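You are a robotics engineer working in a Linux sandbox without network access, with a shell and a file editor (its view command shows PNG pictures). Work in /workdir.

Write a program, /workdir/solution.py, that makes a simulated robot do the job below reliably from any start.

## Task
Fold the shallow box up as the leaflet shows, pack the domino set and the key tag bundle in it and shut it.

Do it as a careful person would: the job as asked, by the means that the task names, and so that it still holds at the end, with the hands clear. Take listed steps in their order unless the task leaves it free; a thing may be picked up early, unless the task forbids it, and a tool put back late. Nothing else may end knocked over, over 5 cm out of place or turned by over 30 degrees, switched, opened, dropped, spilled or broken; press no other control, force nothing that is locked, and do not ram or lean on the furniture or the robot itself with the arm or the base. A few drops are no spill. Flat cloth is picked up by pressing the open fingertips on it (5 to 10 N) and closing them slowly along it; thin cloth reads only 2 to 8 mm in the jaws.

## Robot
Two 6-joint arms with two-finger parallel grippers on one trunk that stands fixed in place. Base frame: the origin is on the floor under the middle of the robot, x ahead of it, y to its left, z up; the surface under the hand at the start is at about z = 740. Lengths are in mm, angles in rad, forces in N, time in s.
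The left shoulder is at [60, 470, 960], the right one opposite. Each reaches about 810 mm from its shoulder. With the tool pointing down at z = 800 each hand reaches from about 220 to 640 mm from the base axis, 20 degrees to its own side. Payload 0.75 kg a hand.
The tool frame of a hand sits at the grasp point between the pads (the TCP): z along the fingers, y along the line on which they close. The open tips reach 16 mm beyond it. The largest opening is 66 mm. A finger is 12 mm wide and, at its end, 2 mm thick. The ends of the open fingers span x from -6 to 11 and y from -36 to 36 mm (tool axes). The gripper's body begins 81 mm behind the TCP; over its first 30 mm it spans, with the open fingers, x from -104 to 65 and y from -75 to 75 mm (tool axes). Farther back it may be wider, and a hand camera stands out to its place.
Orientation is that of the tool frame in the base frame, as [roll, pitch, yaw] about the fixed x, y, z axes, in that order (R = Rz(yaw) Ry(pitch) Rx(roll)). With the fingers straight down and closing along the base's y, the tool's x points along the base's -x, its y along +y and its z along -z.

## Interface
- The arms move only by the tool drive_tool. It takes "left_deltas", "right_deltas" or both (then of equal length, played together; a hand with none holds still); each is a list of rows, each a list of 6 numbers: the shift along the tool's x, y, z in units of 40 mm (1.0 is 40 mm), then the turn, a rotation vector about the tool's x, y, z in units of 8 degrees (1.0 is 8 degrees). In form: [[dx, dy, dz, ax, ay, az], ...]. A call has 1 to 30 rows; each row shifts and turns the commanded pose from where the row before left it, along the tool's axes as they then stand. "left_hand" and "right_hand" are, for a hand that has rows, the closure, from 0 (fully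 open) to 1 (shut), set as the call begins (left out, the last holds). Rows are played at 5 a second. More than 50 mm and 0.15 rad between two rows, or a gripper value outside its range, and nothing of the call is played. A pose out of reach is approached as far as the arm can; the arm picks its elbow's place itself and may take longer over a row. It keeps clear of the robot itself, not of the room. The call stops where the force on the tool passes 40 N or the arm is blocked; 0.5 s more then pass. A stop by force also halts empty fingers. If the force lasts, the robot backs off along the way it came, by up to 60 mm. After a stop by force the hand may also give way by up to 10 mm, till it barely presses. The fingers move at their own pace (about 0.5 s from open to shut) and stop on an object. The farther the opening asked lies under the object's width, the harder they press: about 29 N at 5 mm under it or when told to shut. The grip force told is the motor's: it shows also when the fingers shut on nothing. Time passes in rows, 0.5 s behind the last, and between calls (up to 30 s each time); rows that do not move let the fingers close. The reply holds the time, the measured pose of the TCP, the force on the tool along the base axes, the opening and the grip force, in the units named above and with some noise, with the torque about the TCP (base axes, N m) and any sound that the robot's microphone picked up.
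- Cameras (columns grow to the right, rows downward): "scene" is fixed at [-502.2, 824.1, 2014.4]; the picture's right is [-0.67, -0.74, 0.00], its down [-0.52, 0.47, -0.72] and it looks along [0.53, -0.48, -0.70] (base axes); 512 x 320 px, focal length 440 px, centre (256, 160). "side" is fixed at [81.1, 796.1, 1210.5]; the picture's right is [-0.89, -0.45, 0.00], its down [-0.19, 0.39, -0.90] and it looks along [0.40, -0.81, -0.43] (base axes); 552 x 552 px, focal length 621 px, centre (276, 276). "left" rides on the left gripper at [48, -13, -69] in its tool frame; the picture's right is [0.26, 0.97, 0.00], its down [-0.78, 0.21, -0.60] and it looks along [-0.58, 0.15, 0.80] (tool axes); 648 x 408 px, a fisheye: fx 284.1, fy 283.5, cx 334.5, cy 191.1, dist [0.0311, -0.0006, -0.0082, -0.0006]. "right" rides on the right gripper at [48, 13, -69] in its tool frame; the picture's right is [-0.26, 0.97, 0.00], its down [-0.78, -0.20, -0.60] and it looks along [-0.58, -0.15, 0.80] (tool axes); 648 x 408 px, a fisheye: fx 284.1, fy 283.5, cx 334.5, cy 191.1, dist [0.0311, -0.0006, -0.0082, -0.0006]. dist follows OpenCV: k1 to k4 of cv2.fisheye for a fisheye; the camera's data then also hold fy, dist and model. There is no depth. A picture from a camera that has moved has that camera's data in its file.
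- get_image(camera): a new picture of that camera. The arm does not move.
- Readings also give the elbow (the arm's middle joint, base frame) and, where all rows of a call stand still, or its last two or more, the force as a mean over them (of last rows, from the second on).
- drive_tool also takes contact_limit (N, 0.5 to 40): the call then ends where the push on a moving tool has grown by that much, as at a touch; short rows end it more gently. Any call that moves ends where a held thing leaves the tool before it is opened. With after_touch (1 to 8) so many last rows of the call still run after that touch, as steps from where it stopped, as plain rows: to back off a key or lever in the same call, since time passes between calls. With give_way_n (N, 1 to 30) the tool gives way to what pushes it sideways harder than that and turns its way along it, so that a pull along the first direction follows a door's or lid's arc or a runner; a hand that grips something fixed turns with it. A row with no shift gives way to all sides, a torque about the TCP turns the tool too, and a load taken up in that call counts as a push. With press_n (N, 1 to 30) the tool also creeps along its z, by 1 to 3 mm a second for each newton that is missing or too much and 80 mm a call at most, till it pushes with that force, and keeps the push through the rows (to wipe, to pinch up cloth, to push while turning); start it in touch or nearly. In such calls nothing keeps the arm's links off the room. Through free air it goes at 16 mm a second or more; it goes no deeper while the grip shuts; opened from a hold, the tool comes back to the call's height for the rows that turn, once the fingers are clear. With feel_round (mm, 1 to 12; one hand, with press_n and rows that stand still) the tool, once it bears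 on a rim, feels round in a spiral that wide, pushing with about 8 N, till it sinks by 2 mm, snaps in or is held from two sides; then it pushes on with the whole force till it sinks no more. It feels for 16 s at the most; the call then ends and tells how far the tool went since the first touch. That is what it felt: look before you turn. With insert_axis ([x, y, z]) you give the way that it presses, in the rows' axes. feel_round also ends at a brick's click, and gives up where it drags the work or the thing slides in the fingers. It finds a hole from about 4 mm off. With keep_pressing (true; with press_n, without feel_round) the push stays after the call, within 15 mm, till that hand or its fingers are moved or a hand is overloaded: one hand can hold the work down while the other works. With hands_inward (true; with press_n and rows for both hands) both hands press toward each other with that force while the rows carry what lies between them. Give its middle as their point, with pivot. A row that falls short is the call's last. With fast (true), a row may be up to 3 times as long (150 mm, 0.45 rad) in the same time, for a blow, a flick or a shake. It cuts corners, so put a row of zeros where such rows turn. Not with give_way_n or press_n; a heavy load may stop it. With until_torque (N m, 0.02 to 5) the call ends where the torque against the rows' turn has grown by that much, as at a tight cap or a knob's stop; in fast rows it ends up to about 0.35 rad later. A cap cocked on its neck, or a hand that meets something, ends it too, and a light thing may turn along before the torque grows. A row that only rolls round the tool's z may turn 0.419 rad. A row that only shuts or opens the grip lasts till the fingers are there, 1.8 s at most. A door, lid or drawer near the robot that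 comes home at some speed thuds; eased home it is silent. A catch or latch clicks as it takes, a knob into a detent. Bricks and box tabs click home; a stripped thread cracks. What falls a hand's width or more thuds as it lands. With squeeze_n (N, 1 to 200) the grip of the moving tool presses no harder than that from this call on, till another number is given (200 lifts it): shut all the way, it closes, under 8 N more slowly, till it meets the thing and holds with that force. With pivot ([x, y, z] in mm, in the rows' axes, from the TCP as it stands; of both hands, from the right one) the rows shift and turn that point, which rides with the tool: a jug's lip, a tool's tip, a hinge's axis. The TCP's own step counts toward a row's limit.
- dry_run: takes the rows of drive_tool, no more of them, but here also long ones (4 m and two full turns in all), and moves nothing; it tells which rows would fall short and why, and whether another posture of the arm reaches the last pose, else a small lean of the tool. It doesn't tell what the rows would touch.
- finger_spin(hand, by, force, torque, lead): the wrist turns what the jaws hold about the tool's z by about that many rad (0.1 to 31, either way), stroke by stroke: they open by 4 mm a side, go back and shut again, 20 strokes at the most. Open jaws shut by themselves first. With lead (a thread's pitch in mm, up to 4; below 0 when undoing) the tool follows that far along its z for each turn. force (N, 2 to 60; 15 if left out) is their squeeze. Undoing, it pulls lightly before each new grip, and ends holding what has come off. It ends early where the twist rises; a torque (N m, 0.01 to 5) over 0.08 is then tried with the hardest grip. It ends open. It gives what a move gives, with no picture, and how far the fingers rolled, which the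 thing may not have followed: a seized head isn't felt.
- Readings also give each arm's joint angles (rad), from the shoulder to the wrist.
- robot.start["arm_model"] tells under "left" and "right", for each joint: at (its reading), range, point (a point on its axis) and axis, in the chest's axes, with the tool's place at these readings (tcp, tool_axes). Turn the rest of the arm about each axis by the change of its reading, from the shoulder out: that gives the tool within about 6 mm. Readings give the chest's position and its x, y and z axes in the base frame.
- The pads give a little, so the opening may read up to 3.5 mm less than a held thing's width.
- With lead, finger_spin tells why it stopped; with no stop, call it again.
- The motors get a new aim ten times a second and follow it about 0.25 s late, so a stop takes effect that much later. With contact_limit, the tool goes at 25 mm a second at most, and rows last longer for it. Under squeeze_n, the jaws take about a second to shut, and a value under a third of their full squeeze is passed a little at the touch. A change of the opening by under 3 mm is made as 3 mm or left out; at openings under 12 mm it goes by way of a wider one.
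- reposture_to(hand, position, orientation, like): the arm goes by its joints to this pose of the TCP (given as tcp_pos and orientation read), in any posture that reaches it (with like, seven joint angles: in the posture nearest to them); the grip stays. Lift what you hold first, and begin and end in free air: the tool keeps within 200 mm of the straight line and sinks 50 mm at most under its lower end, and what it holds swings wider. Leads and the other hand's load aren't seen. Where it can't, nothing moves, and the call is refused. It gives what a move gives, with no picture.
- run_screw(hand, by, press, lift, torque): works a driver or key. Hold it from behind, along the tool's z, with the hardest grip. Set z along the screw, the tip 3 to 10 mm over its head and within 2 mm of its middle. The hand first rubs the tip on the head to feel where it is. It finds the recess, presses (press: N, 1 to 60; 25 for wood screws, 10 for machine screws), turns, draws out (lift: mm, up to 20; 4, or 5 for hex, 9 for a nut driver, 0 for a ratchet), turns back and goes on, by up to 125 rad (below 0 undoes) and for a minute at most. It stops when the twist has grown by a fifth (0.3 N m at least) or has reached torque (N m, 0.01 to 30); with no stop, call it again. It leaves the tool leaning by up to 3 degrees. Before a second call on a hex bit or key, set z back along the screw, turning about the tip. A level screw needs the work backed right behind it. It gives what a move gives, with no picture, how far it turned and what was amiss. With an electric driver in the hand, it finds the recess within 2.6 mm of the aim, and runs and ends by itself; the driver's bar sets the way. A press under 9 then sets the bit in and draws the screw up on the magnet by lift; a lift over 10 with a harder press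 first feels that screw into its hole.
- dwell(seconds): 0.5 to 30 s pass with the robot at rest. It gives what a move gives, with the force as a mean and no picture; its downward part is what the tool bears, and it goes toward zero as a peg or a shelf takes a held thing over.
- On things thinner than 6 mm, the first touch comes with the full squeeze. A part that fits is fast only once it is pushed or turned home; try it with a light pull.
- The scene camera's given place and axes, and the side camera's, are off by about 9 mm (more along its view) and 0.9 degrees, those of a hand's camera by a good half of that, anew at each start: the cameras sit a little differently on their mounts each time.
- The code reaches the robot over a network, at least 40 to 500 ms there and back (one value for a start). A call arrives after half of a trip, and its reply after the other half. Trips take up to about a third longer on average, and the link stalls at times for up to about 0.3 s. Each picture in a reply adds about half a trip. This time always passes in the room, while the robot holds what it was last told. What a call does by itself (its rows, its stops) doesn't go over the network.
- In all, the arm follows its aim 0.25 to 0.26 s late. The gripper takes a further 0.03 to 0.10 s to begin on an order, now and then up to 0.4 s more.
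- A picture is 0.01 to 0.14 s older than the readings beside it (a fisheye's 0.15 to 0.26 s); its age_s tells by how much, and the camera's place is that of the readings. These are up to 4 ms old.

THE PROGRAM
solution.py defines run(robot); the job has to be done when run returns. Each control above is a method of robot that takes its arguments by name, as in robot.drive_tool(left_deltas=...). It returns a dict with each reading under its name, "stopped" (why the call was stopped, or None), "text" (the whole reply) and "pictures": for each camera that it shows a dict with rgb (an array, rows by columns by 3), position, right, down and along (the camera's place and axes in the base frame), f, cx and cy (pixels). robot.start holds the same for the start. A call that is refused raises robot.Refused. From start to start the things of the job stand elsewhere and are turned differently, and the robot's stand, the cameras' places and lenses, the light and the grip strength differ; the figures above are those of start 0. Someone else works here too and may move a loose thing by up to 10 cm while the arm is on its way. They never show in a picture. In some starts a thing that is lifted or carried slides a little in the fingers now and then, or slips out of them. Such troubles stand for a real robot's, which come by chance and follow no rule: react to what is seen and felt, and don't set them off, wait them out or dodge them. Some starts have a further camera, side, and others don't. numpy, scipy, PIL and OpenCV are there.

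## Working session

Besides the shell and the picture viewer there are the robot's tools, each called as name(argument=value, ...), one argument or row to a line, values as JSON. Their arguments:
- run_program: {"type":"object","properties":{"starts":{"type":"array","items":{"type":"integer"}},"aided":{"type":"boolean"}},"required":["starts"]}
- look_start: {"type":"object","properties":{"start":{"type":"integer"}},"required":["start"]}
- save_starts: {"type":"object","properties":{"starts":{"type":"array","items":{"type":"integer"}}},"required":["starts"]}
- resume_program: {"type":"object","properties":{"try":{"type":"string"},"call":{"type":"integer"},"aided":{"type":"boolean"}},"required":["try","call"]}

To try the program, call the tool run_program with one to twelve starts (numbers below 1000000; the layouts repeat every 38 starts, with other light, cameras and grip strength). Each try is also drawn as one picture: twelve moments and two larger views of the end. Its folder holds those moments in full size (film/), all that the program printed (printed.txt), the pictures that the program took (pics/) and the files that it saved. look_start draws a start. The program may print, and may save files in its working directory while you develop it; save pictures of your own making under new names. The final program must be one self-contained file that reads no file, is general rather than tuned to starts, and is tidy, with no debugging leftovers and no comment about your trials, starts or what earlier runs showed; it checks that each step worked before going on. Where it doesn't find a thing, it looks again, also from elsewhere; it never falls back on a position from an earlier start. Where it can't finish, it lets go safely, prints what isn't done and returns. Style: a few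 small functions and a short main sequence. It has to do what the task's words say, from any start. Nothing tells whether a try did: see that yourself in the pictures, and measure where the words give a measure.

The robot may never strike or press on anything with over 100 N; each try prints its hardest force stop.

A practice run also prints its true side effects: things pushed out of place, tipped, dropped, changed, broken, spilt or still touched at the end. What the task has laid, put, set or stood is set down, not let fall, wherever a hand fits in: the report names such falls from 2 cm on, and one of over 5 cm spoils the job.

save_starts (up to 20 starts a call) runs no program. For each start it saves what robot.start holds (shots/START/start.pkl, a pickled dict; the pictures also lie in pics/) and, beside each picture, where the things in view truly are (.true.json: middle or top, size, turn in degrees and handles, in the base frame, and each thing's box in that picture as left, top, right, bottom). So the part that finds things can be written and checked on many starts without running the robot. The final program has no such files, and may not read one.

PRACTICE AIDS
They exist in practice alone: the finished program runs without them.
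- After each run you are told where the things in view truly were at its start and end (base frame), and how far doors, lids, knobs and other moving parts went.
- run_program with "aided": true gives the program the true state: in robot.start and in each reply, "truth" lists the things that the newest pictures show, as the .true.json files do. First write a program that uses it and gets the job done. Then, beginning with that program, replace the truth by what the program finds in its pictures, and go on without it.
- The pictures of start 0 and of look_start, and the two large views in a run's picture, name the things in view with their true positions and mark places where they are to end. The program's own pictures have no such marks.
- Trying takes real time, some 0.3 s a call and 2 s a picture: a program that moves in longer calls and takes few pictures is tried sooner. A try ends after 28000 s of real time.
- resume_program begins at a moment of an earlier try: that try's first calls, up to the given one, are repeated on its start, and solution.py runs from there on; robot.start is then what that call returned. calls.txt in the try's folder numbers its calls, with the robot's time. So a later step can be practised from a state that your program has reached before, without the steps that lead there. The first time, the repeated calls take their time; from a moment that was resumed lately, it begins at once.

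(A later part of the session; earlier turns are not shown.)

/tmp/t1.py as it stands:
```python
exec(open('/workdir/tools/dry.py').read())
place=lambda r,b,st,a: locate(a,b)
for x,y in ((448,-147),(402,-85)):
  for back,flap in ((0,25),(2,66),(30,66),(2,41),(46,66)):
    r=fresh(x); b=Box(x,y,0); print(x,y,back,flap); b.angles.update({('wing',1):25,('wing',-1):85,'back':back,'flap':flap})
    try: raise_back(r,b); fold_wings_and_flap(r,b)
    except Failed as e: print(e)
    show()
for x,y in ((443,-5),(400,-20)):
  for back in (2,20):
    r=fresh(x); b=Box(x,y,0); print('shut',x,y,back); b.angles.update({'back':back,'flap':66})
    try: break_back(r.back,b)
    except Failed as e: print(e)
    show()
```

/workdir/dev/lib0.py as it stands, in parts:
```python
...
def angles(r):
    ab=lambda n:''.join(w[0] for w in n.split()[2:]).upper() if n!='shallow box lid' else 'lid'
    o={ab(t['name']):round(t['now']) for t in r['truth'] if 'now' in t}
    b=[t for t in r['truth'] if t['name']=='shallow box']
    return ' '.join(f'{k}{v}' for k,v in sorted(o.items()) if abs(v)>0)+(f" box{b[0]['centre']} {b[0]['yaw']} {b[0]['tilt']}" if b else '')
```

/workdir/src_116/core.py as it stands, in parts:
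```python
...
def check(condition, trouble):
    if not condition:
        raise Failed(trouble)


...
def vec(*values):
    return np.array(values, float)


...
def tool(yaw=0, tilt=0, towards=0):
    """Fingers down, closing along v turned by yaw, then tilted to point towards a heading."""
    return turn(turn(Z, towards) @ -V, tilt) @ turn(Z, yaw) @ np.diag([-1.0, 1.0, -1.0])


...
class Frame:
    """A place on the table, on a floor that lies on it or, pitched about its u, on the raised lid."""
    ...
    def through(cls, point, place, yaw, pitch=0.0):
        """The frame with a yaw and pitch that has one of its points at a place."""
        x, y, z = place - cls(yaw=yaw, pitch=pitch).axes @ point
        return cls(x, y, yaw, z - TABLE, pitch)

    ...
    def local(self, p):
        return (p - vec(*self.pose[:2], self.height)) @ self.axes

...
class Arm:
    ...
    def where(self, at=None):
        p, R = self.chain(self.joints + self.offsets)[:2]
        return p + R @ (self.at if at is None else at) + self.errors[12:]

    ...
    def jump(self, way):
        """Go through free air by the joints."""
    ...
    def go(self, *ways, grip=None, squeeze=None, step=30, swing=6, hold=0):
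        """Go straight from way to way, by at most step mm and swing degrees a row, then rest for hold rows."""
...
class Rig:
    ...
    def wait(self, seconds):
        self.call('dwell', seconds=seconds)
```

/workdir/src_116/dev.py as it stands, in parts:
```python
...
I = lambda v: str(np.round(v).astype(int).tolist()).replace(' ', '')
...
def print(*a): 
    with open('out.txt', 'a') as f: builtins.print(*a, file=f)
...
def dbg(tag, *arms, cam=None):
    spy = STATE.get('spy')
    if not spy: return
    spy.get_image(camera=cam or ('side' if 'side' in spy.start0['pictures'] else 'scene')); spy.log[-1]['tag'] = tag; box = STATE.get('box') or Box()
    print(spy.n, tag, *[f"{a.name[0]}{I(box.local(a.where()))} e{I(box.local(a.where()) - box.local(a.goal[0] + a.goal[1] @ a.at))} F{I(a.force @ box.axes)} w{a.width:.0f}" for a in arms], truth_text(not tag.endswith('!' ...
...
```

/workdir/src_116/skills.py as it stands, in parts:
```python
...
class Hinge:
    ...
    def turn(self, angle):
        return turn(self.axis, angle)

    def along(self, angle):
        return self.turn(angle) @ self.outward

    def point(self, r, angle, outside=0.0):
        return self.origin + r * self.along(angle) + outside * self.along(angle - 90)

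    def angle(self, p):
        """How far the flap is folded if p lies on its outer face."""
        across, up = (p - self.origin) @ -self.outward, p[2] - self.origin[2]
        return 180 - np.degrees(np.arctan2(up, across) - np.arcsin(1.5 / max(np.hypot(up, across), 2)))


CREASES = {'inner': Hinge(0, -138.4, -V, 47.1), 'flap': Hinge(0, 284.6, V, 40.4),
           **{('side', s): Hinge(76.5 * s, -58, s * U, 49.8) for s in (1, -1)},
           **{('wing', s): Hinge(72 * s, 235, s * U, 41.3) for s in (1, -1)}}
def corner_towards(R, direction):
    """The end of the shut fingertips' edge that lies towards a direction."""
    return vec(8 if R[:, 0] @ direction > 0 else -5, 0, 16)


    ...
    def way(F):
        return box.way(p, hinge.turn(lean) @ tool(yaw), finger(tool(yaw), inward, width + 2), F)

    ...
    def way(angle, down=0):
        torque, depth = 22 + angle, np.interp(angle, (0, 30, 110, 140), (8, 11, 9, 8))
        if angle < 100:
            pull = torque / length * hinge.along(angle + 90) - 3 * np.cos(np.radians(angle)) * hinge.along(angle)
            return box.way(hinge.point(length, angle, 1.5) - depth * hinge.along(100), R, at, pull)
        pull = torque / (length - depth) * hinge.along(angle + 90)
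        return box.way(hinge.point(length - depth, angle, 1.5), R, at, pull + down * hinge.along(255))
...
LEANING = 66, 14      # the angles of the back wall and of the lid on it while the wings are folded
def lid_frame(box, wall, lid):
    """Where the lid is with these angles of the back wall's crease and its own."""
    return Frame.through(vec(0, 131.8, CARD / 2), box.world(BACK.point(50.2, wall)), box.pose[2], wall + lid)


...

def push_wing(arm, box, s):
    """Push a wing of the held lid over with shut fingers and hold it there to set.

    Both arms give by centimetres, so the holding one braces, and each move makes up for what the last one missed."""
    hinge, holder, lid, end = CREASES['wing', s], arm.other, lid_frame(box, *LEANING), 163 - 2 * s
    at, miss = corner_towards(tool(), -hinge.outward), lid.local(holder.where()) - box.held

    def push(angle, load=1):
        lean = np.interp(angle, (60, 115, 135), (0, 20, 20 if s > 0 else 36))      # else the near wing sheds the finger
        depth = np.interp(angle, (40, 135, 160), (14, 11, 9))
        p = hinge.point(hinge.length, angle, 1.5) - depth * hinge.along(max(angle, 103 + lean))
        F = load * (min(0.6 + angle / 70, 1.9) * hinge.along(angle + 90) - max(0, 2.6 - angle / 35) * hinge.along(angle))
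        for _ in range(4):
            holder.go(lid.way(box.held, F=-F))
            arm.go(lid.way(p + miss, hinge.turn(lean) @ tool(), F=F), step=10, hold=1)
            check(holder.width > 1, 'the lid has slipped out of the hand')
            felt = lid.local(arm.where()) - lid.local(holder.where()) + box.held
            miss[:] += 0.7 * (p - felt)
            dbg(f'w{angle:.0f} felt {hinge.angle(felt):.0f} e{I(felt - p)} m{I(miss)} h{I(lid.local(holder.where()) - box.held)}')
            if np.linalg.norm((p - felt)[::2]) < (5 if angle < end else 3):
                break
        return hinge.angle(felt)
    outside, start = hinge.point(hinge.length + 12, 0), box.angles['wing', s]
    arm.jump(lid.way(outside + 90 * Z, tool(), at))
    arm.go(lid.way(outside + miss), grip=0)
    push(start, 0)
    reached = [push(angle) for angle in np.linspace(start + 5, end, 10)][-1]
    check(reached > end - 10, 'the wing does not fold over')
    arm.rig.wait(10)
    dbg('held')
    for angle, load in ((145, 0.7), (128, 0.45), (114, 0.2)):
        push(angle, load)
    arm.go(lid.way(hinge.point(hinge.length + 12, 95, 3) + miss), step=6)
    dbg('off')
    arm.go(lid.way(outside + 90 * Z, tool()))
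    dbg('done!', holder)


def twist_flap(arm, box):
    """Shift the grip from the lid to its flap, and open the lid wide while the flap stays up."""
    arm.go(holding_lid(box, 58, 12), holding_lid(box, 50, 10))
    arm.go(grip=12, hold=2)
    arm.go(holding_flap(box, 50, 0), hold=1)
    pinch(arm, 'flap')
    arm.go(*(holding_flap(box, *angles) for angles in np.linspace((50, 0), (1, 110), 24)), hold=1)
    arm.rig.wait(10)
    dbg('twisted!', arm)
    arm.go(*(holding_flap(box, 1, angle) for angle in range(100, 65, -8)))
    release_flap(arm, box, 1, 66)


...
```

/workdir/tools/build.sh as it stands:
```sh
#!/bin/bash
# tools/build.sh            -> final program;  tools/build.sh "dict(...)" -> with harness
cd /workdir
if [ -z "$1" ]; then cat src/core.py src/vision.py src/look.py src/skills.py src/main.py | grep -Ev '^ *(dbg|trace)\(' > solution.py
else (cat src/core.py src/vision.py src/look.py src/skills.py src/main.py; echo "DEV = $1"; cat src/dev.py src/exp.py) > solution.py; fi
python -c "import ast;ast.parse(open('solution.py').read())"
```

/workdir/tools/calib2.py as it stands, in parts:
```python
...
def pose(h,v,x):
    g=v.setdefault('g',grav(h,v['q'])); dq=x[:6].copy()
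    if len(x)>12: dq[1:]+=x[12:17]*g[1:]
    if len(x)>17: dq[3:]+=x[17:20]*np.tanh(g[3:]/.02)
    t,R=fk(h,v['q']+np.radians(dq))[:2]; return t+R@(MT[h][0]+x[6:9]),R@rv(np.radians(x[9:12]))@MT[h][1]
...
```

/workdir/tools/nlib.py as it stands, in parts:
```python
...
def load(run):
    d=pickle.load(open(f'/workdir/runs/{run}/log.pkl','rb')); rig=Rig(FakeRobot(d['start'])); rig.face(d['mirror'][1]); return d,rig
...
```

```bash
cd /workdir; for s in 5359 5382; do echo == $s; awk '/^== 17/{p=1} /^== 18/{p=0} p' runs/116_start$s/out.txt | cut -c1-150 | head -125; done
```

```text
== 5359
== 17 fold_wings_and_flap 778
783 w28 felt 7 e[6,-5,-1] m[-4,3,2] h[-3,0,4]  BW69 LF10 RLW32 lid9
786 w28 felt 9 e[5,-5,1] m[-7,7,1] h[-4,1,5]  RLW35
789 w28 felt 11 e[4,-5,2] m[-10,10,0] h[-4,2,5]  
792 w33 felt 22 e[1,-5,6] m[-11,14,-5] h[0,3,2]  RLW48
795 w33 felt 21 e[1,-4,6] m[-12,16,-9] h[1,6,2]  
798 w33 felt 20 e[2,-3,5] m[-13,19,-13] h[3,8,0]  
801 w33 felt 19 e[3,-1,5] m[-15,19,-16] h[4,8,0]  
804 w47 felt 21 e[6,-2,-3] m[-19,21,-14] h[-1,7,3]  RLW53
807 w47 felt 27 e[2,-3,0] m[-21,23,-14] h[-1,8,3]  BW67 RLW59
810 w62 felt 53 e[-5,-2,0] m[-17,24,-14] h[2,9,1]  RLW89
813 w76 felt 86 e[-13,3,-6] m[-8,22,-10] h[4,10,-1]  RLW107
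816 w76 felt 84 e[-12,9,-7] m[0,16,-6] h[6,11,-2]  RLW105
819 w76 felt 77 e[-9,9,-6] m[7,10,-1] h[6,10,-2]  RLW101
822 w76 felt 68 e[-5,4,-4] m[10,7,1] h[5,10,-2]  RLW93
825 w90 felt 78 e[1,-7,-1] m[9,12,2] h[4,9,0]  RLW97
828 w104 felt 88 e[6,-5,0] m[5,15,2] h[1,9,2]  RLW106
831 w104 felt 92 e[3,-5,-1] m[3,18,3] h[1,10,3]  RLW109
834 w118 felt 103 e[7,1,1] m[-2,18,3] h[-2,10,5]  RLW118
837 w118 felt 106 e[5,6,2] m[-6,14,1] h[-3,10,5]  RLW120
840 w118 felt 115 e[1,3,0] m[-6,11,1] h[-3,10,5]  RLW128
843 w133 felt 141 e[-7,-1,0] m[-2,12,1] h[0,8,2]  RLW150
846 w133 felt 146 e[-7,4,-4] m[3,9,4] h[0,8,2]  RLW153
849 w133 felt 141 e[-3,1,-3] m[6,9,6] h[0,8,2]  RLW149
852 w147 felt 141 e[3,0,2] m[4,8,5] h[0,9,2]  
855 w161 felt 142 e[12,0,4] m[-5,9,2] h[-4,8,4]  RLW151
858 w161 felt 154 e[6,-4,1] m[-9,11,1] h[-5,8,5]  RLW161
861 w161 felt 160 e[3,-4,-1] m[-12,14,1] h[-6,9,6]  RLW167
864 w161 felt 167 e[-3,0,-3] m[-9,14,3] h[-6,9,7]  RLW171
866 held  
869 w145 felt 166 e[-20,0,-7] m[5,14,8] h[0,12,4]  RLW103
872 w145 felt 155 e[-6,6,-3] m[9,10,10] h[0,11,4]  
875 w145 felt 145 e[-1,0,1] m[9,10,10] h[0,11,4]  
878 w128 felt 119 e[3,0,5] m[8,10,7] h[1,10,2]  
881 w128 felt 126 e[0,0,1] m[7,10,6] h[1,10,2]  
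884 w114 felt 106 e[1,2,3] m[6,8,4] h[2,8,0]  RLW92
886 off  RLW90
888 done! l[3,125,178] e[2,1,8] F[1,-2,1] w2 d[-4.9 -0.2 -0.1] 
893 w24 felt 6 e[1,0,1] m[1,7,-1] h[1,7,-1]  
896 w29 felt 6 e[4,0,-3] m[-2,7,1] h[-4,6,2]  LLW26
899 w29 felt 10 e[6,1,-1] m[-6,6,2] h[-5,6,2]  LLW28
902 w29 felt 13 e[6,2,1] m[-10,5,1] h[-6,5,3]  
905 w29 felt 12 e[6,3,0] m[-15,2,1] h[-8,5,4]  
908 w44 felt 28 e[4,-2,0] m[-17,4,1] h[-9,4,5]  LLW23
911 w59 felt 47 e[2,-1,1] m[-18,5,0] h[-8,4,4]  
914 w75 felt 62 e[0,0,0] m[-19,5,0] h[-8,5,5]  
917 w90 felt 85 e[3,1,-1] m[-21,4,1] h[-10,5,6]  
920 w105 felt 103 e[2,1,-3] m[-22,4,3] h[-12,4,8]  
923 w120 felt 120 e[-1,1,-5] m[-21,3,6] h[-13,5,10]  
926 w135 felt 132 e[-5,-2,-4] m[-18,5,9] h[-12,7,11]  
929 w135 felt 133 e[-1,-1,-1] m[-17,5,10] h[-12,7,11]  
932 w150 felt 150 e[-4,1,-2] m[-14,5,12] h[-12,8,12]  
935 w165 felt 165 e[-6,-3,-2] m[-10,7,13] h[-10,8,12]  lid7
938 w165 felt 168 e[-2,1,-2] m[-8,6,14] h[-10,8,12]  
941 w165 felt 166 e[0,-1,-1] m[-8,7,15] h[-9,9,12]  
943 held  
946 w145 felt 143 e[1,-4,3] m[-9,10,13] h[-8,9,11]  
949 w128 felt 120 e[0,-1,5] m[-8,11,9] h[-5,9,8]  
952 w128 felt 124 e[0,3,2] m[-8,9,8] h[-5,9,8]  
955 w114 felt 100 e[-5,-2,1] m[-5,10,7] h[-3,9,6]  
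958 w114 felt 108 e[-1,2,1] m[-4,8,6] h[-3,8,6]  
960 off  
962 done! l[-2,120,179] e[-3,-4,9] F[0,0,1] w2 d[0.1 4.8 -0.1] 
967 clamp r[-1,-79,25] e[-1,-1,-1] F[-3,0,2] w8  IW92
973 flap l[0,201,188] e[0,2,0] F[-2,3,0] w2  LF3 lid3
976 twisted! l[2,276,24] e[2,-2,1] F[-1,2,1] w2 d[-0.9 1.8 -0.1] LF110 lid-1
985 at [416.1 -97 -0.8] back=4 lid=-2 flap=65 w+=91 w-=26 | d[-0.1 0.6 0.3] LF64 WT88
fold_wings_and_flap: the wings and the flap do not stay in
986 RETRY the wings and the flap do not stay in r[2,-75,92] e[2,2,2] F[1,0,0] w30 l[-59,236,145] e[0,0,5] F[-2,2,0] w66  
1000 clamp r[-1,-77,26] e[-1,1,0] F[-1,-1,6] w8  
1006 flap l[-1,291,25] e[-1,-1,-1] F[-3,2,1] w2  LF66
1012 at [416.5 -96.6 -0.7] back=10 lid=-2 flap=34 | d[0.3 1 0.4] BW9 LF31
1017 under l[0,287,12] e[0,0,0] F[-1,1,2] w66  
1019 scooped l[-1,166,156] e[-1,1,1] F[-2,3,0] w66  lid7
1021 lid l[0,166,157] e[0,1,1] F[-1,2,3] w2  LF7
1024 upright! l[1,108,176] e[0,2,1] F[-2,3,-1] w2 d[-0.7 1 0.4] 
1032 w26 felt 4 e[-2,-1,-1] m[0,0,0] h[-1,1,0]  BW68 LF11 lid10
1035 w31 felt 9 e[4,-1,-2] m[-3,1,2] h[-5,1,2]  LLW31
1038 w46 felt 24 e[2,-3,-3] m[-4,3,4] h[-5,3,4]  LLW34
1041 w61 felt 37 e[-4,-1,-3] m[-1,4,6] h[-5,3,4]  LLW41
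1044 w76 felt 52 e[-8,-1,1] m[5,4,5] h[0,5,1]  LLW43
1047 w76 felt 54 e[-7,-1,1] m[10,5,4] h[2,5,-1]  
1050 w76 felt 54 e[-7,-1,2] m[15,6,3] h[5,5,-3]  
1053 w76 felt 57 e[-6,-2,3] m[19,7,1] h[7,6,-6]  LLW45
1056 w90 felt 86 e[2,-3,10] m[17,9,-6] h[13,7,-10]  LLW77
1059 w90 felt 104 e[14,-2,8] m[7,11,-12] h[10,8,-9]  LLW95
1062 w90 felt 106 e[15,-3,6] m[-3,13,-16] h[8,7,-8]  
1065 w90 felt 83 e[1,-1,1] m[-4,14,-16] h[9,7,-9]  LF9 LLW76
1068 w105 felt 84 e[-9,1,0] m[2,13,-17] h[11,8,-11]  LF12 LLW82
1071 w105 felt 100 e[0,1,2] m[2,12,-18] h[11,8,-11]  LLW94
1074 w120 felt 143 e[13,2,-6] m[-7,11,-14] h[3,7,-3]  LF9 LLW130
1077 w120 felt 142 e[12,3,-6] m[-16,8,-10] h[-3,6,1]  
1080 w120 felt 132 e[7,3,-3] m[-20,6,-7] h[-5,6,3]  LLW121
1083 w120 felt 122 e[2,2,-1] m[-22,5,-7] h[-5,6,3]  LLW114
1086 w135 felt 130 e[-2,3,2] m[-21,3,-8] h[-4,6,1]  LLW123
1089 w150 felt 151 e[1,3,0] m[-21,1,-8] h[-5,5,2]  LLW139
1092 w165 felt 174 e[-15,-4,-7] m[-11,4,-3] h[-2,8,2]  LLW147 lid8
1095 w165 felt 175 e[-18,-5,-7] m[1,7,2] h[0,9,2]  
1098 w165 felt 167 e[-15,-4,-5] m[12,10,5] h[4,11,1]  
1101 w165 felt 163 e[-12,-1,-3] m[20,11,7] h[7,12,-1]  
1103 held  
1106 w145 felt 147 e[5,-4,2] m[17,13,5] h[6,12,0]  BW66 LLW141
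1109 w145 felt 147 e[9,-2,4] m[10,15,2] h[6,12,1]  
1112 w145 felt 148 e[6,1,2] m[6,14,1] h[4,11,1]  LLW139
1115 w145 felt 147 e[6,0,3] m[2,14,-1] h[4,11,1]  
1118 w128 felt 131 e[6,4,3] m[-2,12,-3] h[3,8,0]  LLW123
1121 w128 felt 128 e[3,3,2] m[-4,10,-5] h[3,7,-1]  LLW121
1124 w114 felt 111 e[1,2,2] m[-5,8,-6] h[2,8,-1]  LLW103 lid10
1126 off  LLW88
1128 done! l[1,125,178] e[1,1,7] F[0,1,0] w2 d[-2.7 -3 0.4] 
1133 clamp r[-1,-77,27] e[-1,1,1] F[0,1,4] w9  
1139 flap l[3,203,189] e[3,4,1] F[-2,2,0] w2  LF2 lid4
1142 twisted! l[2,278,24] e[2,0,2] F[-1,3,1] w2 d[-2.7 0 -0.6] LF110 lid-1
1151 at [418.4 -95.6 -0] back=3 lid=-2 flap=65 w-=98 | d[-0.8 1 0] LF65
== 5382
== 17 fold_wings_and_flap 880
885 w28 felt 8 e[3,-8,0] m[-3,6,-1] h[-2,1,1]  BW67 LF11 LLW30 lid10
888 w33 felt 21 e[1,-7,6] m[-4,11,-5] h[0,3,-1]  LLW41
891 w33 felt 19 e[1,-5,5] m[-4,14,-8] h[2,7,-2]  LLW39
894 w33 felt 17 e[2,-1,3] m[-6,15,-10] h[4,9,-2]  LLW36 lid8
897 w47 felt 23 e[7,-2,-1] m[-10,16,-10] h[-1,8,1]  LLW44
900 w47 felt 25 e[5,-2,0] m[-14,18,-10] h[-1,8,1]  LLW47
903 w61 felt 41 e[5,-1,1] m[-17,18,-10] h[-3,8,2]  LLW60
906 w61 felt 44 e[3,1,1] m[-20,18,-11] h[-3,8,2]  LLW63
909 w76 felt 75 e[-7,0,2] m[-15,18,-12] h[2,9,-2]  LLW97
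912 w76 felt 84 e[-12,3,-1] m[-7,16,-12] h[6,11,-4]  LLW99
915 w76 felt 83 e[-11,3,-2] m[1,14,-10] h[8,11,-6]  
918 w76 felt 69 e[-4,3,-2] m[4,12,-9] h[8,11,-6]  LLW90
921 w90 felt 80 e[0,-1,-3] m[4,13,-6] h[6,10,-4]  LLW97
924 w104 felt 94 e[3,0,-3] m[2,13,-4] h[4,10,-2]  LLW108
927 w118 felt 109 e[5,-1,-3] m[-1,13,-2] h[0,10,1]  LLW119
930 w118 felt 109 e[5,0,-2] m[-5,14,0] h[-2,9,3]  
933 w118 felt 111 e[4,1,-1] m[-7,13,0] h[-3,10,4]  
936 w133 felt 134 e[-2,1,1] m[-6,12,0] h[-1,9,3]  LLW142
939 w147 felt 152 e[-3,2,-2] m[-4,11,1] h[-1,9,3]  LLW156
942 w161 felt 163 e[0,0,-1] m[-3,11,1] h[-2,9,4]  LLW165
944 held  LLW168
947 w145 felt 155 e[-5,0,-4] m[1,11,4] h[-1,10,2]  LLW157
950 w145 felt 148 e[-3,2,0] m[2,10,4] h[0,10,1]  LLW152
953 w128 felt 128 e[-1,0,2] m[3,10,3] h[2,11,1]  LLW134
956 w114 felt 107 e[1,1,2] m[2,10,2] h[1,10,1]  LLW115
958 off  LLW101
960 done! r[2,125,179] e[1,1,8] F[1,-1,0] w2 d[-5 -3.3 -0.2] 
965 w24 felt 5 e[2,0,1] m[-1,8,0] h[-1,8,0]  
968 w29 felt 7 e[3,2,-2] m[-3,7,2] h[-4,7,2]  RLW24
971 w44 felt 22 e[0,2,-2] m[-3,5,3] h[-4,7,2]  RLW33
974 w59 felt 33 e[-5,0,-3] m[0,5,5] h[-4,7,3]  RLW39
977 w59 felt 39 e[-3,0,0] m[2,5,5] h[-3,7,3]  RLW37
980 w74 felt 49 e[-9,0,1] m[9,5,5] h[1,8,0]  RLW45
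983 w74 felt 55 e[-6,0,3] m[13,5,2] h[4,8,-3]  RLW48
986 w74 felt 54 e[-7,-1,3] m[17,6,1] h[8,9,-6]  
989 w74 felt 58 e[-5,-2,4] m[21,7,-2] h[11,9,-9]  RLW54
992 w89 felt 105 e[15,-2,8] m[10,9,-8] h[9,8,-7]  RLW98
995 w89 felt 109 e[18,-2,6] m[-3,10,-12] h[6,8,-7]  RLW101
998 w89 felt 93 e[7,-1,4] m[-8,11,-15] h[5,7,-8]  RLW89 lid10
1001 w89 felt 76 e[-2,-2,0] m[-6,12,-15] h[6,7,-8]  RLW76
1004 w104 felt 86 e[-6,-1,2] m[-2,12,-16] h[8,7,-10]  RLW87
1007 w104 felt 97 e[-1,0,2] m[-1,12,-17] h[8,7,-10]  RLW95
1010 w120 felt 133 e[10,1,-2] m[-8,11,-16] h[3,7,-6]  RLW128
1013 w120 felt 139 e[10,2,-6] m[-15,10,-12] h[-3,6,-1]  
1016 w120 felt 132 e[7,2,-4] m[-20,8,-10] h[-5,6,1]  RLW122
1019 w120 felt 122 e[2,2,-2] m[-22,7,-8] h[-5,6,1]  RLW116
1022 w135 felt 129 e[-2,3,1] m[-20,5,-9] h[-4,5,1]  RLW124
1025 w150 felt 155 e[2,3,-2] m[-21,3,-7] h[-5,6,3]  LF9 RLW142
1028 w165 felt 185 e[-21,-2,-9] m[-7,4,0] h[-1,7,1]  RLW147
1031 w165 felt 171 e[-21,-2,-7] m[8,5,4] h[2,7,0]  lid8
1034 w165 felt 163 e[-17,-1,-4] m[20,7,7] h[6,9,-2]  
1037 w165 felt 156 e[-5,-3,3] m[24,8,5] h[10,11,-4]  
1039 held  RLW88
1042 w145 felt 165 e[31,-3,-3] m[2,11,7] h[-6,9,9]  
1045 w145 felt 155 e[9,-1,-2] m[-4,12,9] h[-6,9,9]  
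1048 w145 felt 149 e[3,0,-1] m[-6,11,9] h[-6,9,9]  
1051 w128 felt 123 e[0,0,3] m[-6,11,7] h[-5,8,7]  
1054 w114 felt 107 e[-1,0,4] m[-5,11,4] h[-3,9,4]  RLW75
1056 off  
1058 done! r[-2,121,180] e[-3,-2,9] F[-1,1,-1] w2 d[1 0.7 0.8] LF11
1063 clamp l[0,-77,26] e[0,1,0] F[1,-1,4] w9  IW91
1069 flap r[0,200,188] e[0,1,0] F[-2,2,0] w2  LF3 lid3
1072 twisted! r[2,280,23] e[2,2,1] F[-2,3,1] w2 d[1 -1.3 0.8] LF109 lid-1
1081 at [409.6 -96.1 -1] back=4 lid=-1 flap=63 w+=102 w-=75 | d[-0.3 -1 0.7] LF64 WT88
fold_wings_and_flap: the wings and the flap do not stay in
1082 RETRY the wings and the flap do not stay in l[4,-78,92] e[2,1,2] F[0,0,0] w30 r[-58,234,145] e[0,0,5] F[-1,1,1] w66  
1096 clamp l[0,-77,27] e[0,1,1] F[0,0,6] w8  
1102 flap r[1,290,28] e[1,-1,0] F[-3,2,2] w2  
1108 at [408.8 -94.7 -1] back=9 lid=-0 flap=34 | d[-1.1 0.5 -0.3] BW10 LF33
1113 under r[-1,288,15] e[-1,0,0] F[-2,2,1] w66  
1115 scooped r[-1,165,155] e[-1,0,-1] F[-1,1,0] w66  lid8
1117 lid r[-1,166,154] e[-1,1,-2] F[-2,3,0] w2  LF8 lid6
1120 upright! r[-1,108,174] e[0,2,-1] F[-2,3,-1] w2 d[-1.1 0.5 0.7] 
1128 w75 felt 64 e[0,-2,1] m[-1,-1,-1] h[-1,-1,0]  BW68 LF11 lid10
1131 w80 felt 95 e[14,1,0] m[-11,-2,-1] h[-7,-2,2]  RLW94
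1134 w80 felt 84 e[9,0,-2] m[-17,-1,1] h[-10,-2,5]  RLW90
1137 w80 felt 73 e[3,0,-2] m[-19,-1,2] h[-10,0,5]  RLW88
1140 w90 felt 84 e[2,0,0] m[-21,-1,2] h[-10,-1,6]  
1143 w99 felt 88 e[-2,-1,-1] m[-19,0,3] h[-11,0,6]  RLW91
1146 w108 felt 100 e[-2,-2,-1] m[-18,1,4] h[-10,2,7]  RLW101
1149 w118 felt 111 e[-3,-2,-1] m[-16,2,5] h[-9,3,8]  RLW111
1152 w127 felt 125 e[-1,-2,-1] m[-15,3,6] h[-9,3,8]  RLW122 lid8
1155 w137 felt 133 e[-3,-1,-1] m[-13,4,6] h[-9,3,8]  RLW129
1158 w146 felt 144 e[-2,0,0] m[-12,5,6] h[-7,5,8]  RLW137
1161 w156 felt 148 e[-4,-1,3] m[-9,6,5] h[-5,5,6]  RLW142
1164 w165 felt 157 e[-4,-1,3] m[-6,6,2] h[-1,6,4]  RLW147
1167 w165 felt 160 e[-10,0,-1] m[1,6,3] h[1,6,2]  
1170 w165 felt 161 e[-9,0,-1] m[7,7,3] h[4,7,1]  
1173 w165 felt 160 e[0,-2,3] m[7,8,1] h[5,8,0]  RLW153
1175 held  RLW156
1178 w145 felt 148 e[2,-6,-1] m[5,12,2] h[3,8,2]  RLW142
1181 w128 felt 132 e[5,-1,2] m[2,13,0] h[2,8,1]  RLW126
1184 w128 felt 129 e[4,1,2] m[-1,12,-1] h[2,8,1]  
1187 w114 felt 113 e[2,2,2] m[-2,11,-2] h[3,8,1]  RLW110
1189 off  RLW93
1191 done! r[1,124,178] e[2,1,7] F[0,0,0] w2 d[-4.1 -2.5 -0.3] 
1196 clamp l[-1,-78,26] e[-1,0,0] F[-1,0,5] w9  IW93
1202 flap r[2,201,189] e[2,2,1] F[-2,2,-1] w2  LF2 lid4
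1205 twisted! r[1,278,23] e[1,0,0] F[-3,2,1] w2 d[-2.1 -0.5 -0.3] LF110 lid-1
1214 at [409.9 -94.4 -0.9] back=3 lid=-1 flap=65 w-=98 | d[-0.9 -0.2 -0.2] LF64
```

```bash
cd /workdir; cat > /tmp/w2.py <<'E'
exec(open('/workdir/tools/nlib.py').read())
import glob
for path in sorted(glob.glob('/workdir/runs/11[46]_*')):
    run=path.split('/')[-1]
    d,rig=load(run); m=rig.mirror; last=None; out=[]; held=None; rows=[]
    for e in d['log']:
        if e['f']!='get_image': last=e; continue
        tag=e.get('tag','')
        if not (tag in('lid','scooped','under','upright!','clamp') or tag[:1]=='w' and 'felt' in tag): continue
        rig.reading=last['r']
        for a in rig.arms: a.errors=e['arms'][a.name]['errors']; a.at=e['arms'][a.name]['at']
        T={t['name']:t for t in e['r']['truth']}
        if 'shallow box lid' not in T: continue
        b=T.get('shallow box') or T.get('shallow box inside top')
        if not b: continue
        yaw=b['yaw'] if m[1]>0 else 180-b['yaw']
        bw=T['shallow box back wall']['now'] if 'shallow box back wall' in T else 68; lid=T['shallow box lid']
        F=Frame.through(vec(0,208.2,1.5),vec(*lid['centre'])*m,yaw,bw+lid['now'])
        B=Frame(*e['box'][0])
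        if tag=='lid':
            held=B.local(rig.back.where())[0]; out.append(f"held {held:.1f} true {F.local(rig.back.where()).round(1)} dyaw {(B.pose[2]-yaw+180)%360-180:.1f}")
        if tag[:1]=='w' and held is not None:
            p=F.local(rig.front.where()); s=int(np.sign(p[0])); w=[(F.local(vec(*t['centre'])*m),t['now']) for k,t in T.items() if 'wing' in k]; w=[x for x in w if x[0][0]*s>0]
            a=CREASES['wing',s].angle(p)
            if w and 95<w[0][1]<128: rows.append((s,float(tag.split()[2])-w[0][1],a-w[0][1],F.local(rig.back.where())[0]-held))
    rows=np.array(rows)
    print(run[4:],out[:1],*[f"s{s}: {np.median(rows[rows[:,0]==s,1:],0).round()}" for s in(1,-1) if len(rows) and (rows[:,0]==s).any()])
E
python /tmp/w2.py
```

```text
start5320 ['held 1.8 true [  1.9 251.2 -32.9] dyaw 0.6'] s1: [-5. -5.  1.] s-1: [3. 4. 1.]
start5327 ['held 2.0 true [  3.8 249.7 -32.5] dyaw -0.7'] s1: [-2. -5.  1.] s-1: [2. 2. 0.]
start5329 ['held 0.3 true [ -1.6 251.4 -30.7] dyaw -0.1'] s1: [-5. -2. -2.] s-1: [ 0. -4. -2.]
start5332 ['held 1.2 true [  7.7 251.  -32.6] dyaw 0.2'] s1: [-12. -21.   5.] s-1: [ 4. 10.  5.]
start5333 ['held 0.4 true [ -1.3 253.6 -35.9] dyaw 0.0'] s1: [-7.  0. -2.] s-1: [ 4.  4. -2.]
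start5334 []
start5336 ['held 0.3 true [ -5.1 251.9 -28.5] dyaw -0.2'] s1: [-6.  1. -7.] s-1: [ 7. -7. -6.]
start5339 ['held 1.9 true [  2.8 253.5 -30.8] dyaw -0.3'] s1: [-11. -10.  -0.] s-1: [3. 0. 0.]
start5342 ['held 2.4 true [  2.4 252.  -34.5] dyaw 0.1'] s1: [ 1.  3. -1.] s-1: [-2. -2. -0.]
start5344 ['held 0.8 true [  3.3 250.3 -27.7] dyaw -0.5'] s1: [ -8. -12.   1.] s-1: [3. 1. 1.]
start5349 ['held 2.5 true [ -0.1 251.7 -29.8] dyaw 0.0'] s1: [-10.  -5.  -2.] s-1: [ 2. -3. -2.]
start5354 ['held 1.8 true [  5.7 252.6 -32.1] dyaw 0.1'] s1: [ -6. -14.   3.] s-1: [0. 6. 4.]
start5359 ['held 1.4 true [  0.5 253.8 -30.3] dyaw -0.2'] s1: [-15. -12.  -2.] s-1: [ 8.  3. -1.]
start5361 ['held 0.4 true [  1.2 250.7 -31. ] dyaw -0.1'] s1: [-7. -9.  1.] s-1: [ 1. -1.  1.]
start5363 ['held 1.7 true [  3.4 251.1 -35.1] dyaw 0.6'] s1: [-7. -9.  1.] s-1: [-3. -0.  2.]
start5368 ['held 0.4 true [ -4.5 251.1 -35.6] dyaw -0.1'] s1: [-5.  6. -6.] s-1: [ 2. -8. -6.]
start5371 ['held 2.3 true [  0.5 253.5 -37.4] dyaw 0.3'] s1: [-6. -0. -2.] s-1: [-1. -1. -2.]
start5372 ['held 1.8 true [ -0.1 250.6 -29.7] dyaw 0.2'] s1: [-10.  -6.  -3.] s-1: [ 3. -4. -3.]
start5374 ['held 1.1 true [ -5.3 250.1 -29.5] dyaw 0.3'] s1: [-8.  2. -5.] s-1: [  1. -11.  -5.]
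start5375 ['held 1.9 true [  2.8 251.6 -31.2] dyaw -0.6'] s1: [-5. -7.  1.] s-1: [ 0. -2.  1.]
start5377 ['held 1.1 true [  1.3 251.2 -30.6] dyaw -0.7'] s1: [-6. -7. -1.] s-1: [-0. -4. -0.]
start5382 ['held 1.2 true [  1.8 248.9 -24.6] dyaw -0.9'] s1: [-14. -13.  -1.] s-1: [ 4. -1.  0.]
start5384 ['held 3.2 true [  4.1 252.1 -31.6] dyaw -0.6'] s1: [-6. -6. -1.] s-1: [ 0. -2. -1.]
start5387 ['held 2.6 true [  0.4 250.5 -32.9] dyaw -0.0'] s1: [-7. -1. -4.] s-1: [-1. -9. -3.]
```

```bash
cd /workdir; python - <<'E'
exec(open('tools/ed.py').read())
s=open('src/skills.py').read()
a=s.index('def push_wing'); b=s.index('def twist_flap')
new='''def push_wing(arm, box, s):
    """Push a wing of the held lid over with shut fingers and hold it there to set.

    Both arms give by centimetres, so they lean against each other with the force that the wing turns out to need."""
    hinge, holder, lid, end = CREASES['wing', s], arm.other, lid_frame(box, *LEANING), 163 - s
    at, held = corner_towards(tool(), -hinge.outward), lid.local(holder.where())
    shift = held - box.held + 2 * U

    def push(angle, force):
        """Tells by how much the finger lags behind its place on the wing."""
        lean = np.interp(angle, (60, 115, 135), (0, 20, 20 if s > 0 else 36))      # else the near wing sheds the finger
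        depth, ahead = np.interp(angle, (70, 135, 160), (21, 12, 9)), hinge.along(max(angle + 90, 165))
        p = hinge.point(hinge.length, angle, 1.5) - depth * hinge.along(max(angle, 103 + lean)) + shift
        holder.go(lid.way(box.held, F=-force * ahead))
        arm.go(lid.way(p, hinge.turn(lean) @ tool(), F=force * ahead), step=8, hold=1)
        check(holder.width > 1, 'the lid has slipped out of the hand')
        lag = p - lid.local(arm.where()) + lid.local(holder.where()) - held
        dbg(f'w{angle:.0f} f{force:.1f} lag {lag @ ahead:.0f} r{-lag @ hinge.along(angle):.0f} h{I(lid.local(holder.where()) - held)}')
        return lag @ ahead
    outside, start, force = hinge.point(hinge.length + 14, 0) + shift, box.angles['wing', s], 1.2
    arm.jump(lid.way(outside + 90 * Z, tool(), at))
    arm.go(lid.way(outside), grip=0)
    push(start, 0)
    for angle in np.linspace(start + 5, end, 12):
        for _ in range(4):
            lag = push(angle, force)
            force = np.clip(force + lag / 12, 1.2, 4.5)
            if lag < (5 if angle < end else 2.5):
                break
    check(lag < 6, 'the wing does not fold over')
    arm.rig.wait(10)
    dbg('held')
    for angle, force in ((145, 1.4), (128, 0.9), (114, 0.4)):
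        push(angle, force)
    arm.go(lid.way(hinge.point(hinge.length + 12, 95, 3) + shift), step=6)
    dbg('off')
    arm.go(lid.way(outside + 90 * Z, tool()))
    dbg('done!', holder)


'''
open('src/skills.py','w').write(s[:a]+new+s[b:])
E
python /tmp/t1.py 2>&1 | head -12; ls runs/116_start5359/state*.pkl runs/116_start5382/state*.pkl | tr '\n' ' ' | cut -c1-1500; grep -h "== 17" runs/114_start5332/out.txt runs/114_start5349/out.txt runs/116_start5374/out.txt; tools/build.sh "dict(resume=('11[46]',0), stop=18, tries=1)"
```

```text
448 -147 0 25
   push hands 28.0 fin-fin
448 -147 2 66
   push hands 28.0 fin-fin
448 -147 30 66
   push hands 28.0 fin-fin
448 -147 2 41
   push hands 28.0 fin-fin
448 -147 46 66
the left hand cannot reach [448.  39. 991.]
402 -85 0 25
   push hands 28.0 fin-fin
runs/116_start5359/state1151.pkl runs/116_start5359/state1222.pkl runs/116_start5359/state126.pkl runs/116_start5359/state1271.pkl runs/116_start5359/state233.pkl runs/116_start5359/state273.pkl runs/116_start5359/state313.pkl runs/116_start5359/state342.pkl runs/116_start5359/state359.pkl runs/116_start5359/state378.pkl runs/116_start5359/state397.pkl runs/116_start5359/state443.pkl runs/116_start5359/state467.pkl runs/116_start5359/state546.pkl runs/116_start5359/state606.pkl runs/116_start5359/state644.pkl runs/116_start5359/state65.pkl runs/116_start5359/state710.pkl runs/116_start5359/state752.pkl runs/116_start5359/state76.pkl runs/116_start5359/state778.pkl runs/116_start5382/state111.pkl runs/116_start5382/state1214.pkl runs/116_start5382/state1286.pkl runs/116_start5382/state1335.pkl runs/116_start5382/state156.pkl runs/116_start5382/state263.pkl runs/116_start5382/state325.pkl runs/116_start5382/state411.pkl runs/116_start5382/state440.pkl runs/116_start5382/state458.pkl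 runs/116_start5382/state477.pkl runs/116_start5382/state496.pkl runs/116_start5382/state577.pkl runs/116_start5382/state601.pkl runs/116_start5382/state644.pkl runs/116_start5382/state65.pkl runs/116_start5382/state707.pkl runs/116_start5382/state745.pkl runs/116_start5382/state812.pkl runs/116_start5382/state854.pkl runs/116_start5382/state880.pkl 
== 17 fold_wings_and_flap 869
== 17 fold_wings_and_flap 746
== 17 fold_wings_and_flap 819
```

resume_program(
  try="116_start5359",
  call=778,
  aided=true,
)

```text
start 5359: the program crashed; ended at 1285 s after 0 calls; force stops 0; side effects: flat box lid is still touched; flat box flap is still touched; picture: runs/117_start5359/film.png
truly, at the start (base frame, mm): shallow box middle [442.0, -202.0, 741.0], turned 9.0 degrees; domino set middle [521.0, -442.0, 753.0], turned 25.0 degrees; shallow box inside top [442.0, -201.0, 743.0], turned 9.0 degrees; key tag bundle middle [576.0, 280.0, 752.0], turned 99.0 degrees; shallow box lid flap middle [395.0, 99.0, 741.0], turned to 0.0 degrees (shut 90.0, open 0.0); shallow box left lid wing middle [319.0, -7.0, 741.0], turned to 0.0 degrees (shut 90.0, open 0.0); shallow box lid middle [410.0, 4.0, 741.0], turned to 0.0 degrees (shut 90.0, open 0.0); shallow box right lid wing middle [500.0, 21.0, 741.0], turned to 0.0 degrees (shut 90.0, open 0.0); shallow box left back ear middle [325.0, -113.0, 741.0], turned to 0.0 degrees (shut 90.0, open 0.0); shallow box back wall middle [426.0, -97.0, 741.0], turned to -0.0 degrees (shut 90.0, open 0.0); shallow box left side middle [342.0, -218.0, 741.0], turned to -0.0 degrees (shut 90.0, open 0.0); shallow box left front ear middle [358.0, -324.0, 741.0], turned to -0.0 degrees (shut 90.0, open 0.0);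 shallow box right back ear middle [526.0, -82.0, 741.0], turned to 0.0 degrees (shut 90.0, open 0.0); shallow box front wall middle [459.0, -308.0, 741.0], turned to -0.0 degrees (shut 90.0, open 0.0); shallow box wall top middle [463.0, -336.0, 741.0], turned to -0.0 degrees (shut 90.0, open 0.0); shallow box inner wall middle [467.0, -363.0, 741.0], turned to 0.0 degrees (shut 90.0, open 0.0)
truly, at the end (base frame, mm): shallow box middle [418.0, -96.0, 742.0], turned -1.0 degrees; domino set middle [521.0, -442.0, 753.0], turned 25.0 degrees; shallow box inside top [418.0, -94.0, 743.0], turned -1.0 degrees; key tag bundle middle [440.0, 432.0, 752.0], turned -180.0 degrees; shallow box lid flap middle [421.0, 35.0, 959.0], turned to 10.6 degrees (shut 90.0, open 0.0); shallow box wall top middle [416.0, -174.0, 792.0], turned to 89.2 degrees (shut 90.0, open 0.0); shallow box lid middle [421.0, 19.0, 864.0], turned to 9.2 degrees (shut 90.0, open 0.0); shallow box inner wall middle [416.0, -170.0, 767.0], turned to 90.0 degrees (shut 90.0, open 0.0); shallow box front wall middle [416.0, -177.0, 767.0], turned to 89.4 degrees (shut 90.0, open 0.0); shallow box left front ear middle [369.0, -173.0, 767.0], turned to 89.6 degrees (shut 90.0, open 0.0); shallow box right front ear middle [464.0, -175.0, 767.0], turned to 89.6 degrees (shut 90.0, open 0.0); shallow box left lid wing middle [331.0, 15.0, 868.0], turned to 21.2 degrees (shut 90.0, open 0.0); shallow box right lid wing middle [510.0, 9.0, 869.0], turned to 27.4 degrees (shut 90.0, open 0.0); shallow box left side middle [342.0, -94.0, 767.0], turned to 90.0 degrees (shut 90.0, open 0.0); shallow box right side middle [495.0, -97.0, 767.0], turned to 90.0 degrees (shut 90.0, open 0.0); shallow box back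 wall middle [420.0, -5.0, 766.0], turned to 69.0 degrees (shut 90.0, open 0.0)
truly, parts that move: shallow box lid flap turns from 90 (shut) to 0 (open) degrees: 0 at the start, 0 to 52.1 on the way, 10.6 at the end; shallow box left lid wing turns from 90 (shut) to 0 (open) degrees: 0 at the start, 0 to 43.9 on the way, 21.2 at the end; shallow box lid turns from 90 (shut) to 0 (open) degrees: 0 at the start, -0.1 to 12.8 on the way, 9.2 at the end; shallow box right lid wing turns from 90 (shut) to 0 (open) degrees: 0 at the start, 0 to 53.2 on the way, 27.4 at the end; shallow box left back ear turns from 90 (shut) to 0 (open) degrees: 0 at the start, -78.3 to 172 on the way, 102.7 at the end; shallow box back wall turns from 90 (shut) to 0 (open) degrees: -0 at the start, -0.3 to 69 on the way, 69 at the end; shallow box left side turns from 90 (shut) to 0 (open) degrees: -0 at the start, -0 to 160.8 on the way, 90 at the end; shallow box left front ear turns from 90 (shut) to 0 (open) degrees: -0 at the start, -78.3 to 147.2 on the way, 89.6 at the end
Traceback (most recent call last):
  File "solution.py", line 1614, in run
    if DEV.get('resume'): first, rig, box = load_state(*which(DEV['resume'], robot.start), spy)
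                                            ~~~~~~~~~~^^^^^^^^^^^^^^^^^^^^^^^^^^^^^^^^^^^^^^^^^
  File "solution.py", line 1601, in load_state
    S = pickle.load(open(f'/workdir/runs/{d}/state{n}.pkl', 'rb')); spy.start = spy.start0 = S['start0']; spy.n = n; rig = Rig(spy); rig.__dict__.update(S['rig'])
                    ~~~~^^^^^^^^^^^^^^^^^^^^^^^^^^^^^^^^^^^^^^^^^
FileNotFoundError: [Errno 2] No such file or directory: '/workdir/runs/11[46]/state0.pkl'
```

resume_program(
  try="116_start5382",
  call=880,
  aided=true,
)

```text
start 5382: the program crashed; ended at 1314 s after 0 calls; force stops 0; side effects: flat box lid is still touched; flat box flap is still touched; picture: runs/118_start5382/film.png
truly, at the start (base frame, mm): shallow box middle [455.0, 21.0, 741.0], turned 159.0 degrees; domino set middle [456.0, -409.0, 753.0], turned -28.0 degrees; shallow box inside top [454.0, 19.0, 743.0], turned 159.0 degrees; key tag bundle middle [374.0, 296.0, 752.0], turned 52.0 degrees; shallow box lid middle [380.0, -174.0, 741.0], turned to 0.0 degrees (shut 90.0, open 0.0); shallow box right lid wing middle [294.0, -144.0, 741.0], turned to 0.0 degrees (shut 90.0, open 0.0); shallow box lid flap middle [345.0, -264.0, 741.0], turned to 0.0 degrees (shut 90.0, open 0.0); shallow box left lid wing middle [464.0, -210.0, 741.0], turned to 0.0 degrees (shut 90.0, open 0.0); shallow box back wall middle [416.0, -79.0, 741.0], turned to -0.0 degrees (shut 90.0, open 0.0); shallow box right front ear middle [398.0, 157.0, 741.0], turned to -0.0 degrees (shut 90.0, open 0.0); shallow box right back ear middle [322.0, -42.0, 741.0], turned to 0.0 degrees (shut 90.0, open 0.0); shallow box right side middle [360.0, 57.0, 741.0], turned to -0.0 degrees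 (shut 90.0, open 0.0); shallow box left back ear middle [511.0, -115.0, 741.0], turned to 0.0 degrees (shut 90.0, open 0.0); shallow box front wall middle [493.0, 120.0, 741.0], turned to -0.0 degrees (shut 90.0, open 0.0); shallow box wall top middle [503.0, 147.0, 741.0], turned to -0.0 degrees (shut 90.0, open 0.0); shallow box inner wall middle [513.0, 173.0, 741.0], turned to 0.0 degrees (shut 90.0, open 0.0)
truly, at the end (base frame, mm): shallow box middle [413.0, 89.0, 744.0], turned -180.0 degrees; domino set middle [434.0, -436.0, 753.0], turned 0.0 degrees; shallow box inside top [413.0, 87.0, 745.0], turned -180.0 degrees; key tag bundle middle [444.0, 426.0, 752.0], turned 0.0 degrees; shallow box lid flap middle [413.0, -41.0, 963.0], turned to 11.4 degrees (shut 90.0, open 0.0); shallow box wall top middle [413.0, 168.0, 792.0], turned to 90.0 degrees (shut 90.0, open 0.0); shallow box lid middle [413.0, -26.0, 868.0], turned to 9.7 degrees (shut 90.0, open 0.0); shallow box inner wall middle [413.0, 164.0, 767.0], turned to 89.1 degrees (shut 90.0, open 0.0); shallow box front wall middle [413.0, 171.0, 767.0], turned to 89.4 degrees (shut 90.0, open 0.0); shallow box left front ear middle [460.0, 168.0, 767.0], turned to 89.6 degrees (shut 90.0, open 0.0); shallow box right front ear middle [365.0, 168.0, 767.0], turned to 89.6 degrees (shut 90.0, open 0.0); shallow box right lid wing middle [323.0, -21.0, 872.0], turned to 20.1 degrees (shut 90.0, open 0.0); shallow box left lid wing middle [502.0, -18.0, 873.0], turned to 27.3 degrees (shut 90.0, open 0.0); shallow box left side middle [489.0, 90.0, 769.0], turned to 90.0 degrees (shut 90.0, open 0.0); shallow box right side middle [336.0, 89.0, 769.0], turned to 89.8 degrees (shut 90.0, open 0.0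); shallow box back wall middle [413.0, -2.0, 769.0], turned to 67.3 degrees (shut 90.0, open 0.0)
truly, parts that move: shallow box lid turns from 90 (shut) to 0 (open) degrees: 0 at the start, -0.2 to 13 on the way, 9.7 at the end; shallow box right lid wing turns from 90 (shut) to 0 (open) degrees: 0 at the start, 0 to 42.3 on the way, 20.1 at the end; shallow box lid flap turns from 90 (shut) to 0 (open) degrees: 0 at the start, 0 to 42 on the way, 11.4 at the end; shallow box left lid wing turns from 90 (shut) to 0 (open) degrees: 0 at the start, 0 to 53.4 on the way, 27.3 at the end; shallow box back wall turns from 90 (shut) to 0 (open) degrees: -0 at the start, -0.1 to 67.3 on the way, 67.3 at the end; shallow box right front ear turns from 90 (shut) to 0 (open) degrees: -0 at the start, -77.9 to 148.4 on the way, 89.6 at the end; shallow box right back ear turns from 90 (shut) to 0 (open) degrees: 0 at the start, -77.8 to 172 on the way, 102.7 at the end; shallow box right side turns from 90 (shut) to 0 (open) degrees: -0 at the start, -0 to 160.6 on the way, 89.8 at the end
Traceback (most recent call last):
  File "solution.py", line 1614, in run
    if DEV.get('resume'): first, rig, box = load_state(*which(DEV['resume'], robot.start), spy)
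                                            ~~~~~~~~~~^^^^^^^^^^^^^^^^^^^^^^^^^^^^^^^^^^^^^^^^^
  File "solution.py", line 1601, in load_state
    S = pickle.load(open(f'/workdir/runs/{d}/state{n}.pkl', 'rb')); spy.start = spy.start0 = S['start0']; spy.n = n; rig = Rig(spy); rig.__dict__.update(S['rig'])
                    ~~~~^^^^^^^^^^^^^^^^^^^^^^^^^^^^^^^^^^^^^^^^^
FileNotFoundError: [Errno 2] No such file or directory: '/workdir/runs/11[46]/state0.pkl'
```

```bash
cd /workdir; tools/build.sh "dict(resume='116', stop=18, tries=1)"; grep -n "^DEV" solution.py
```

```text
1537:DEV = dict(resume='116', stop=18, tries=1)
```

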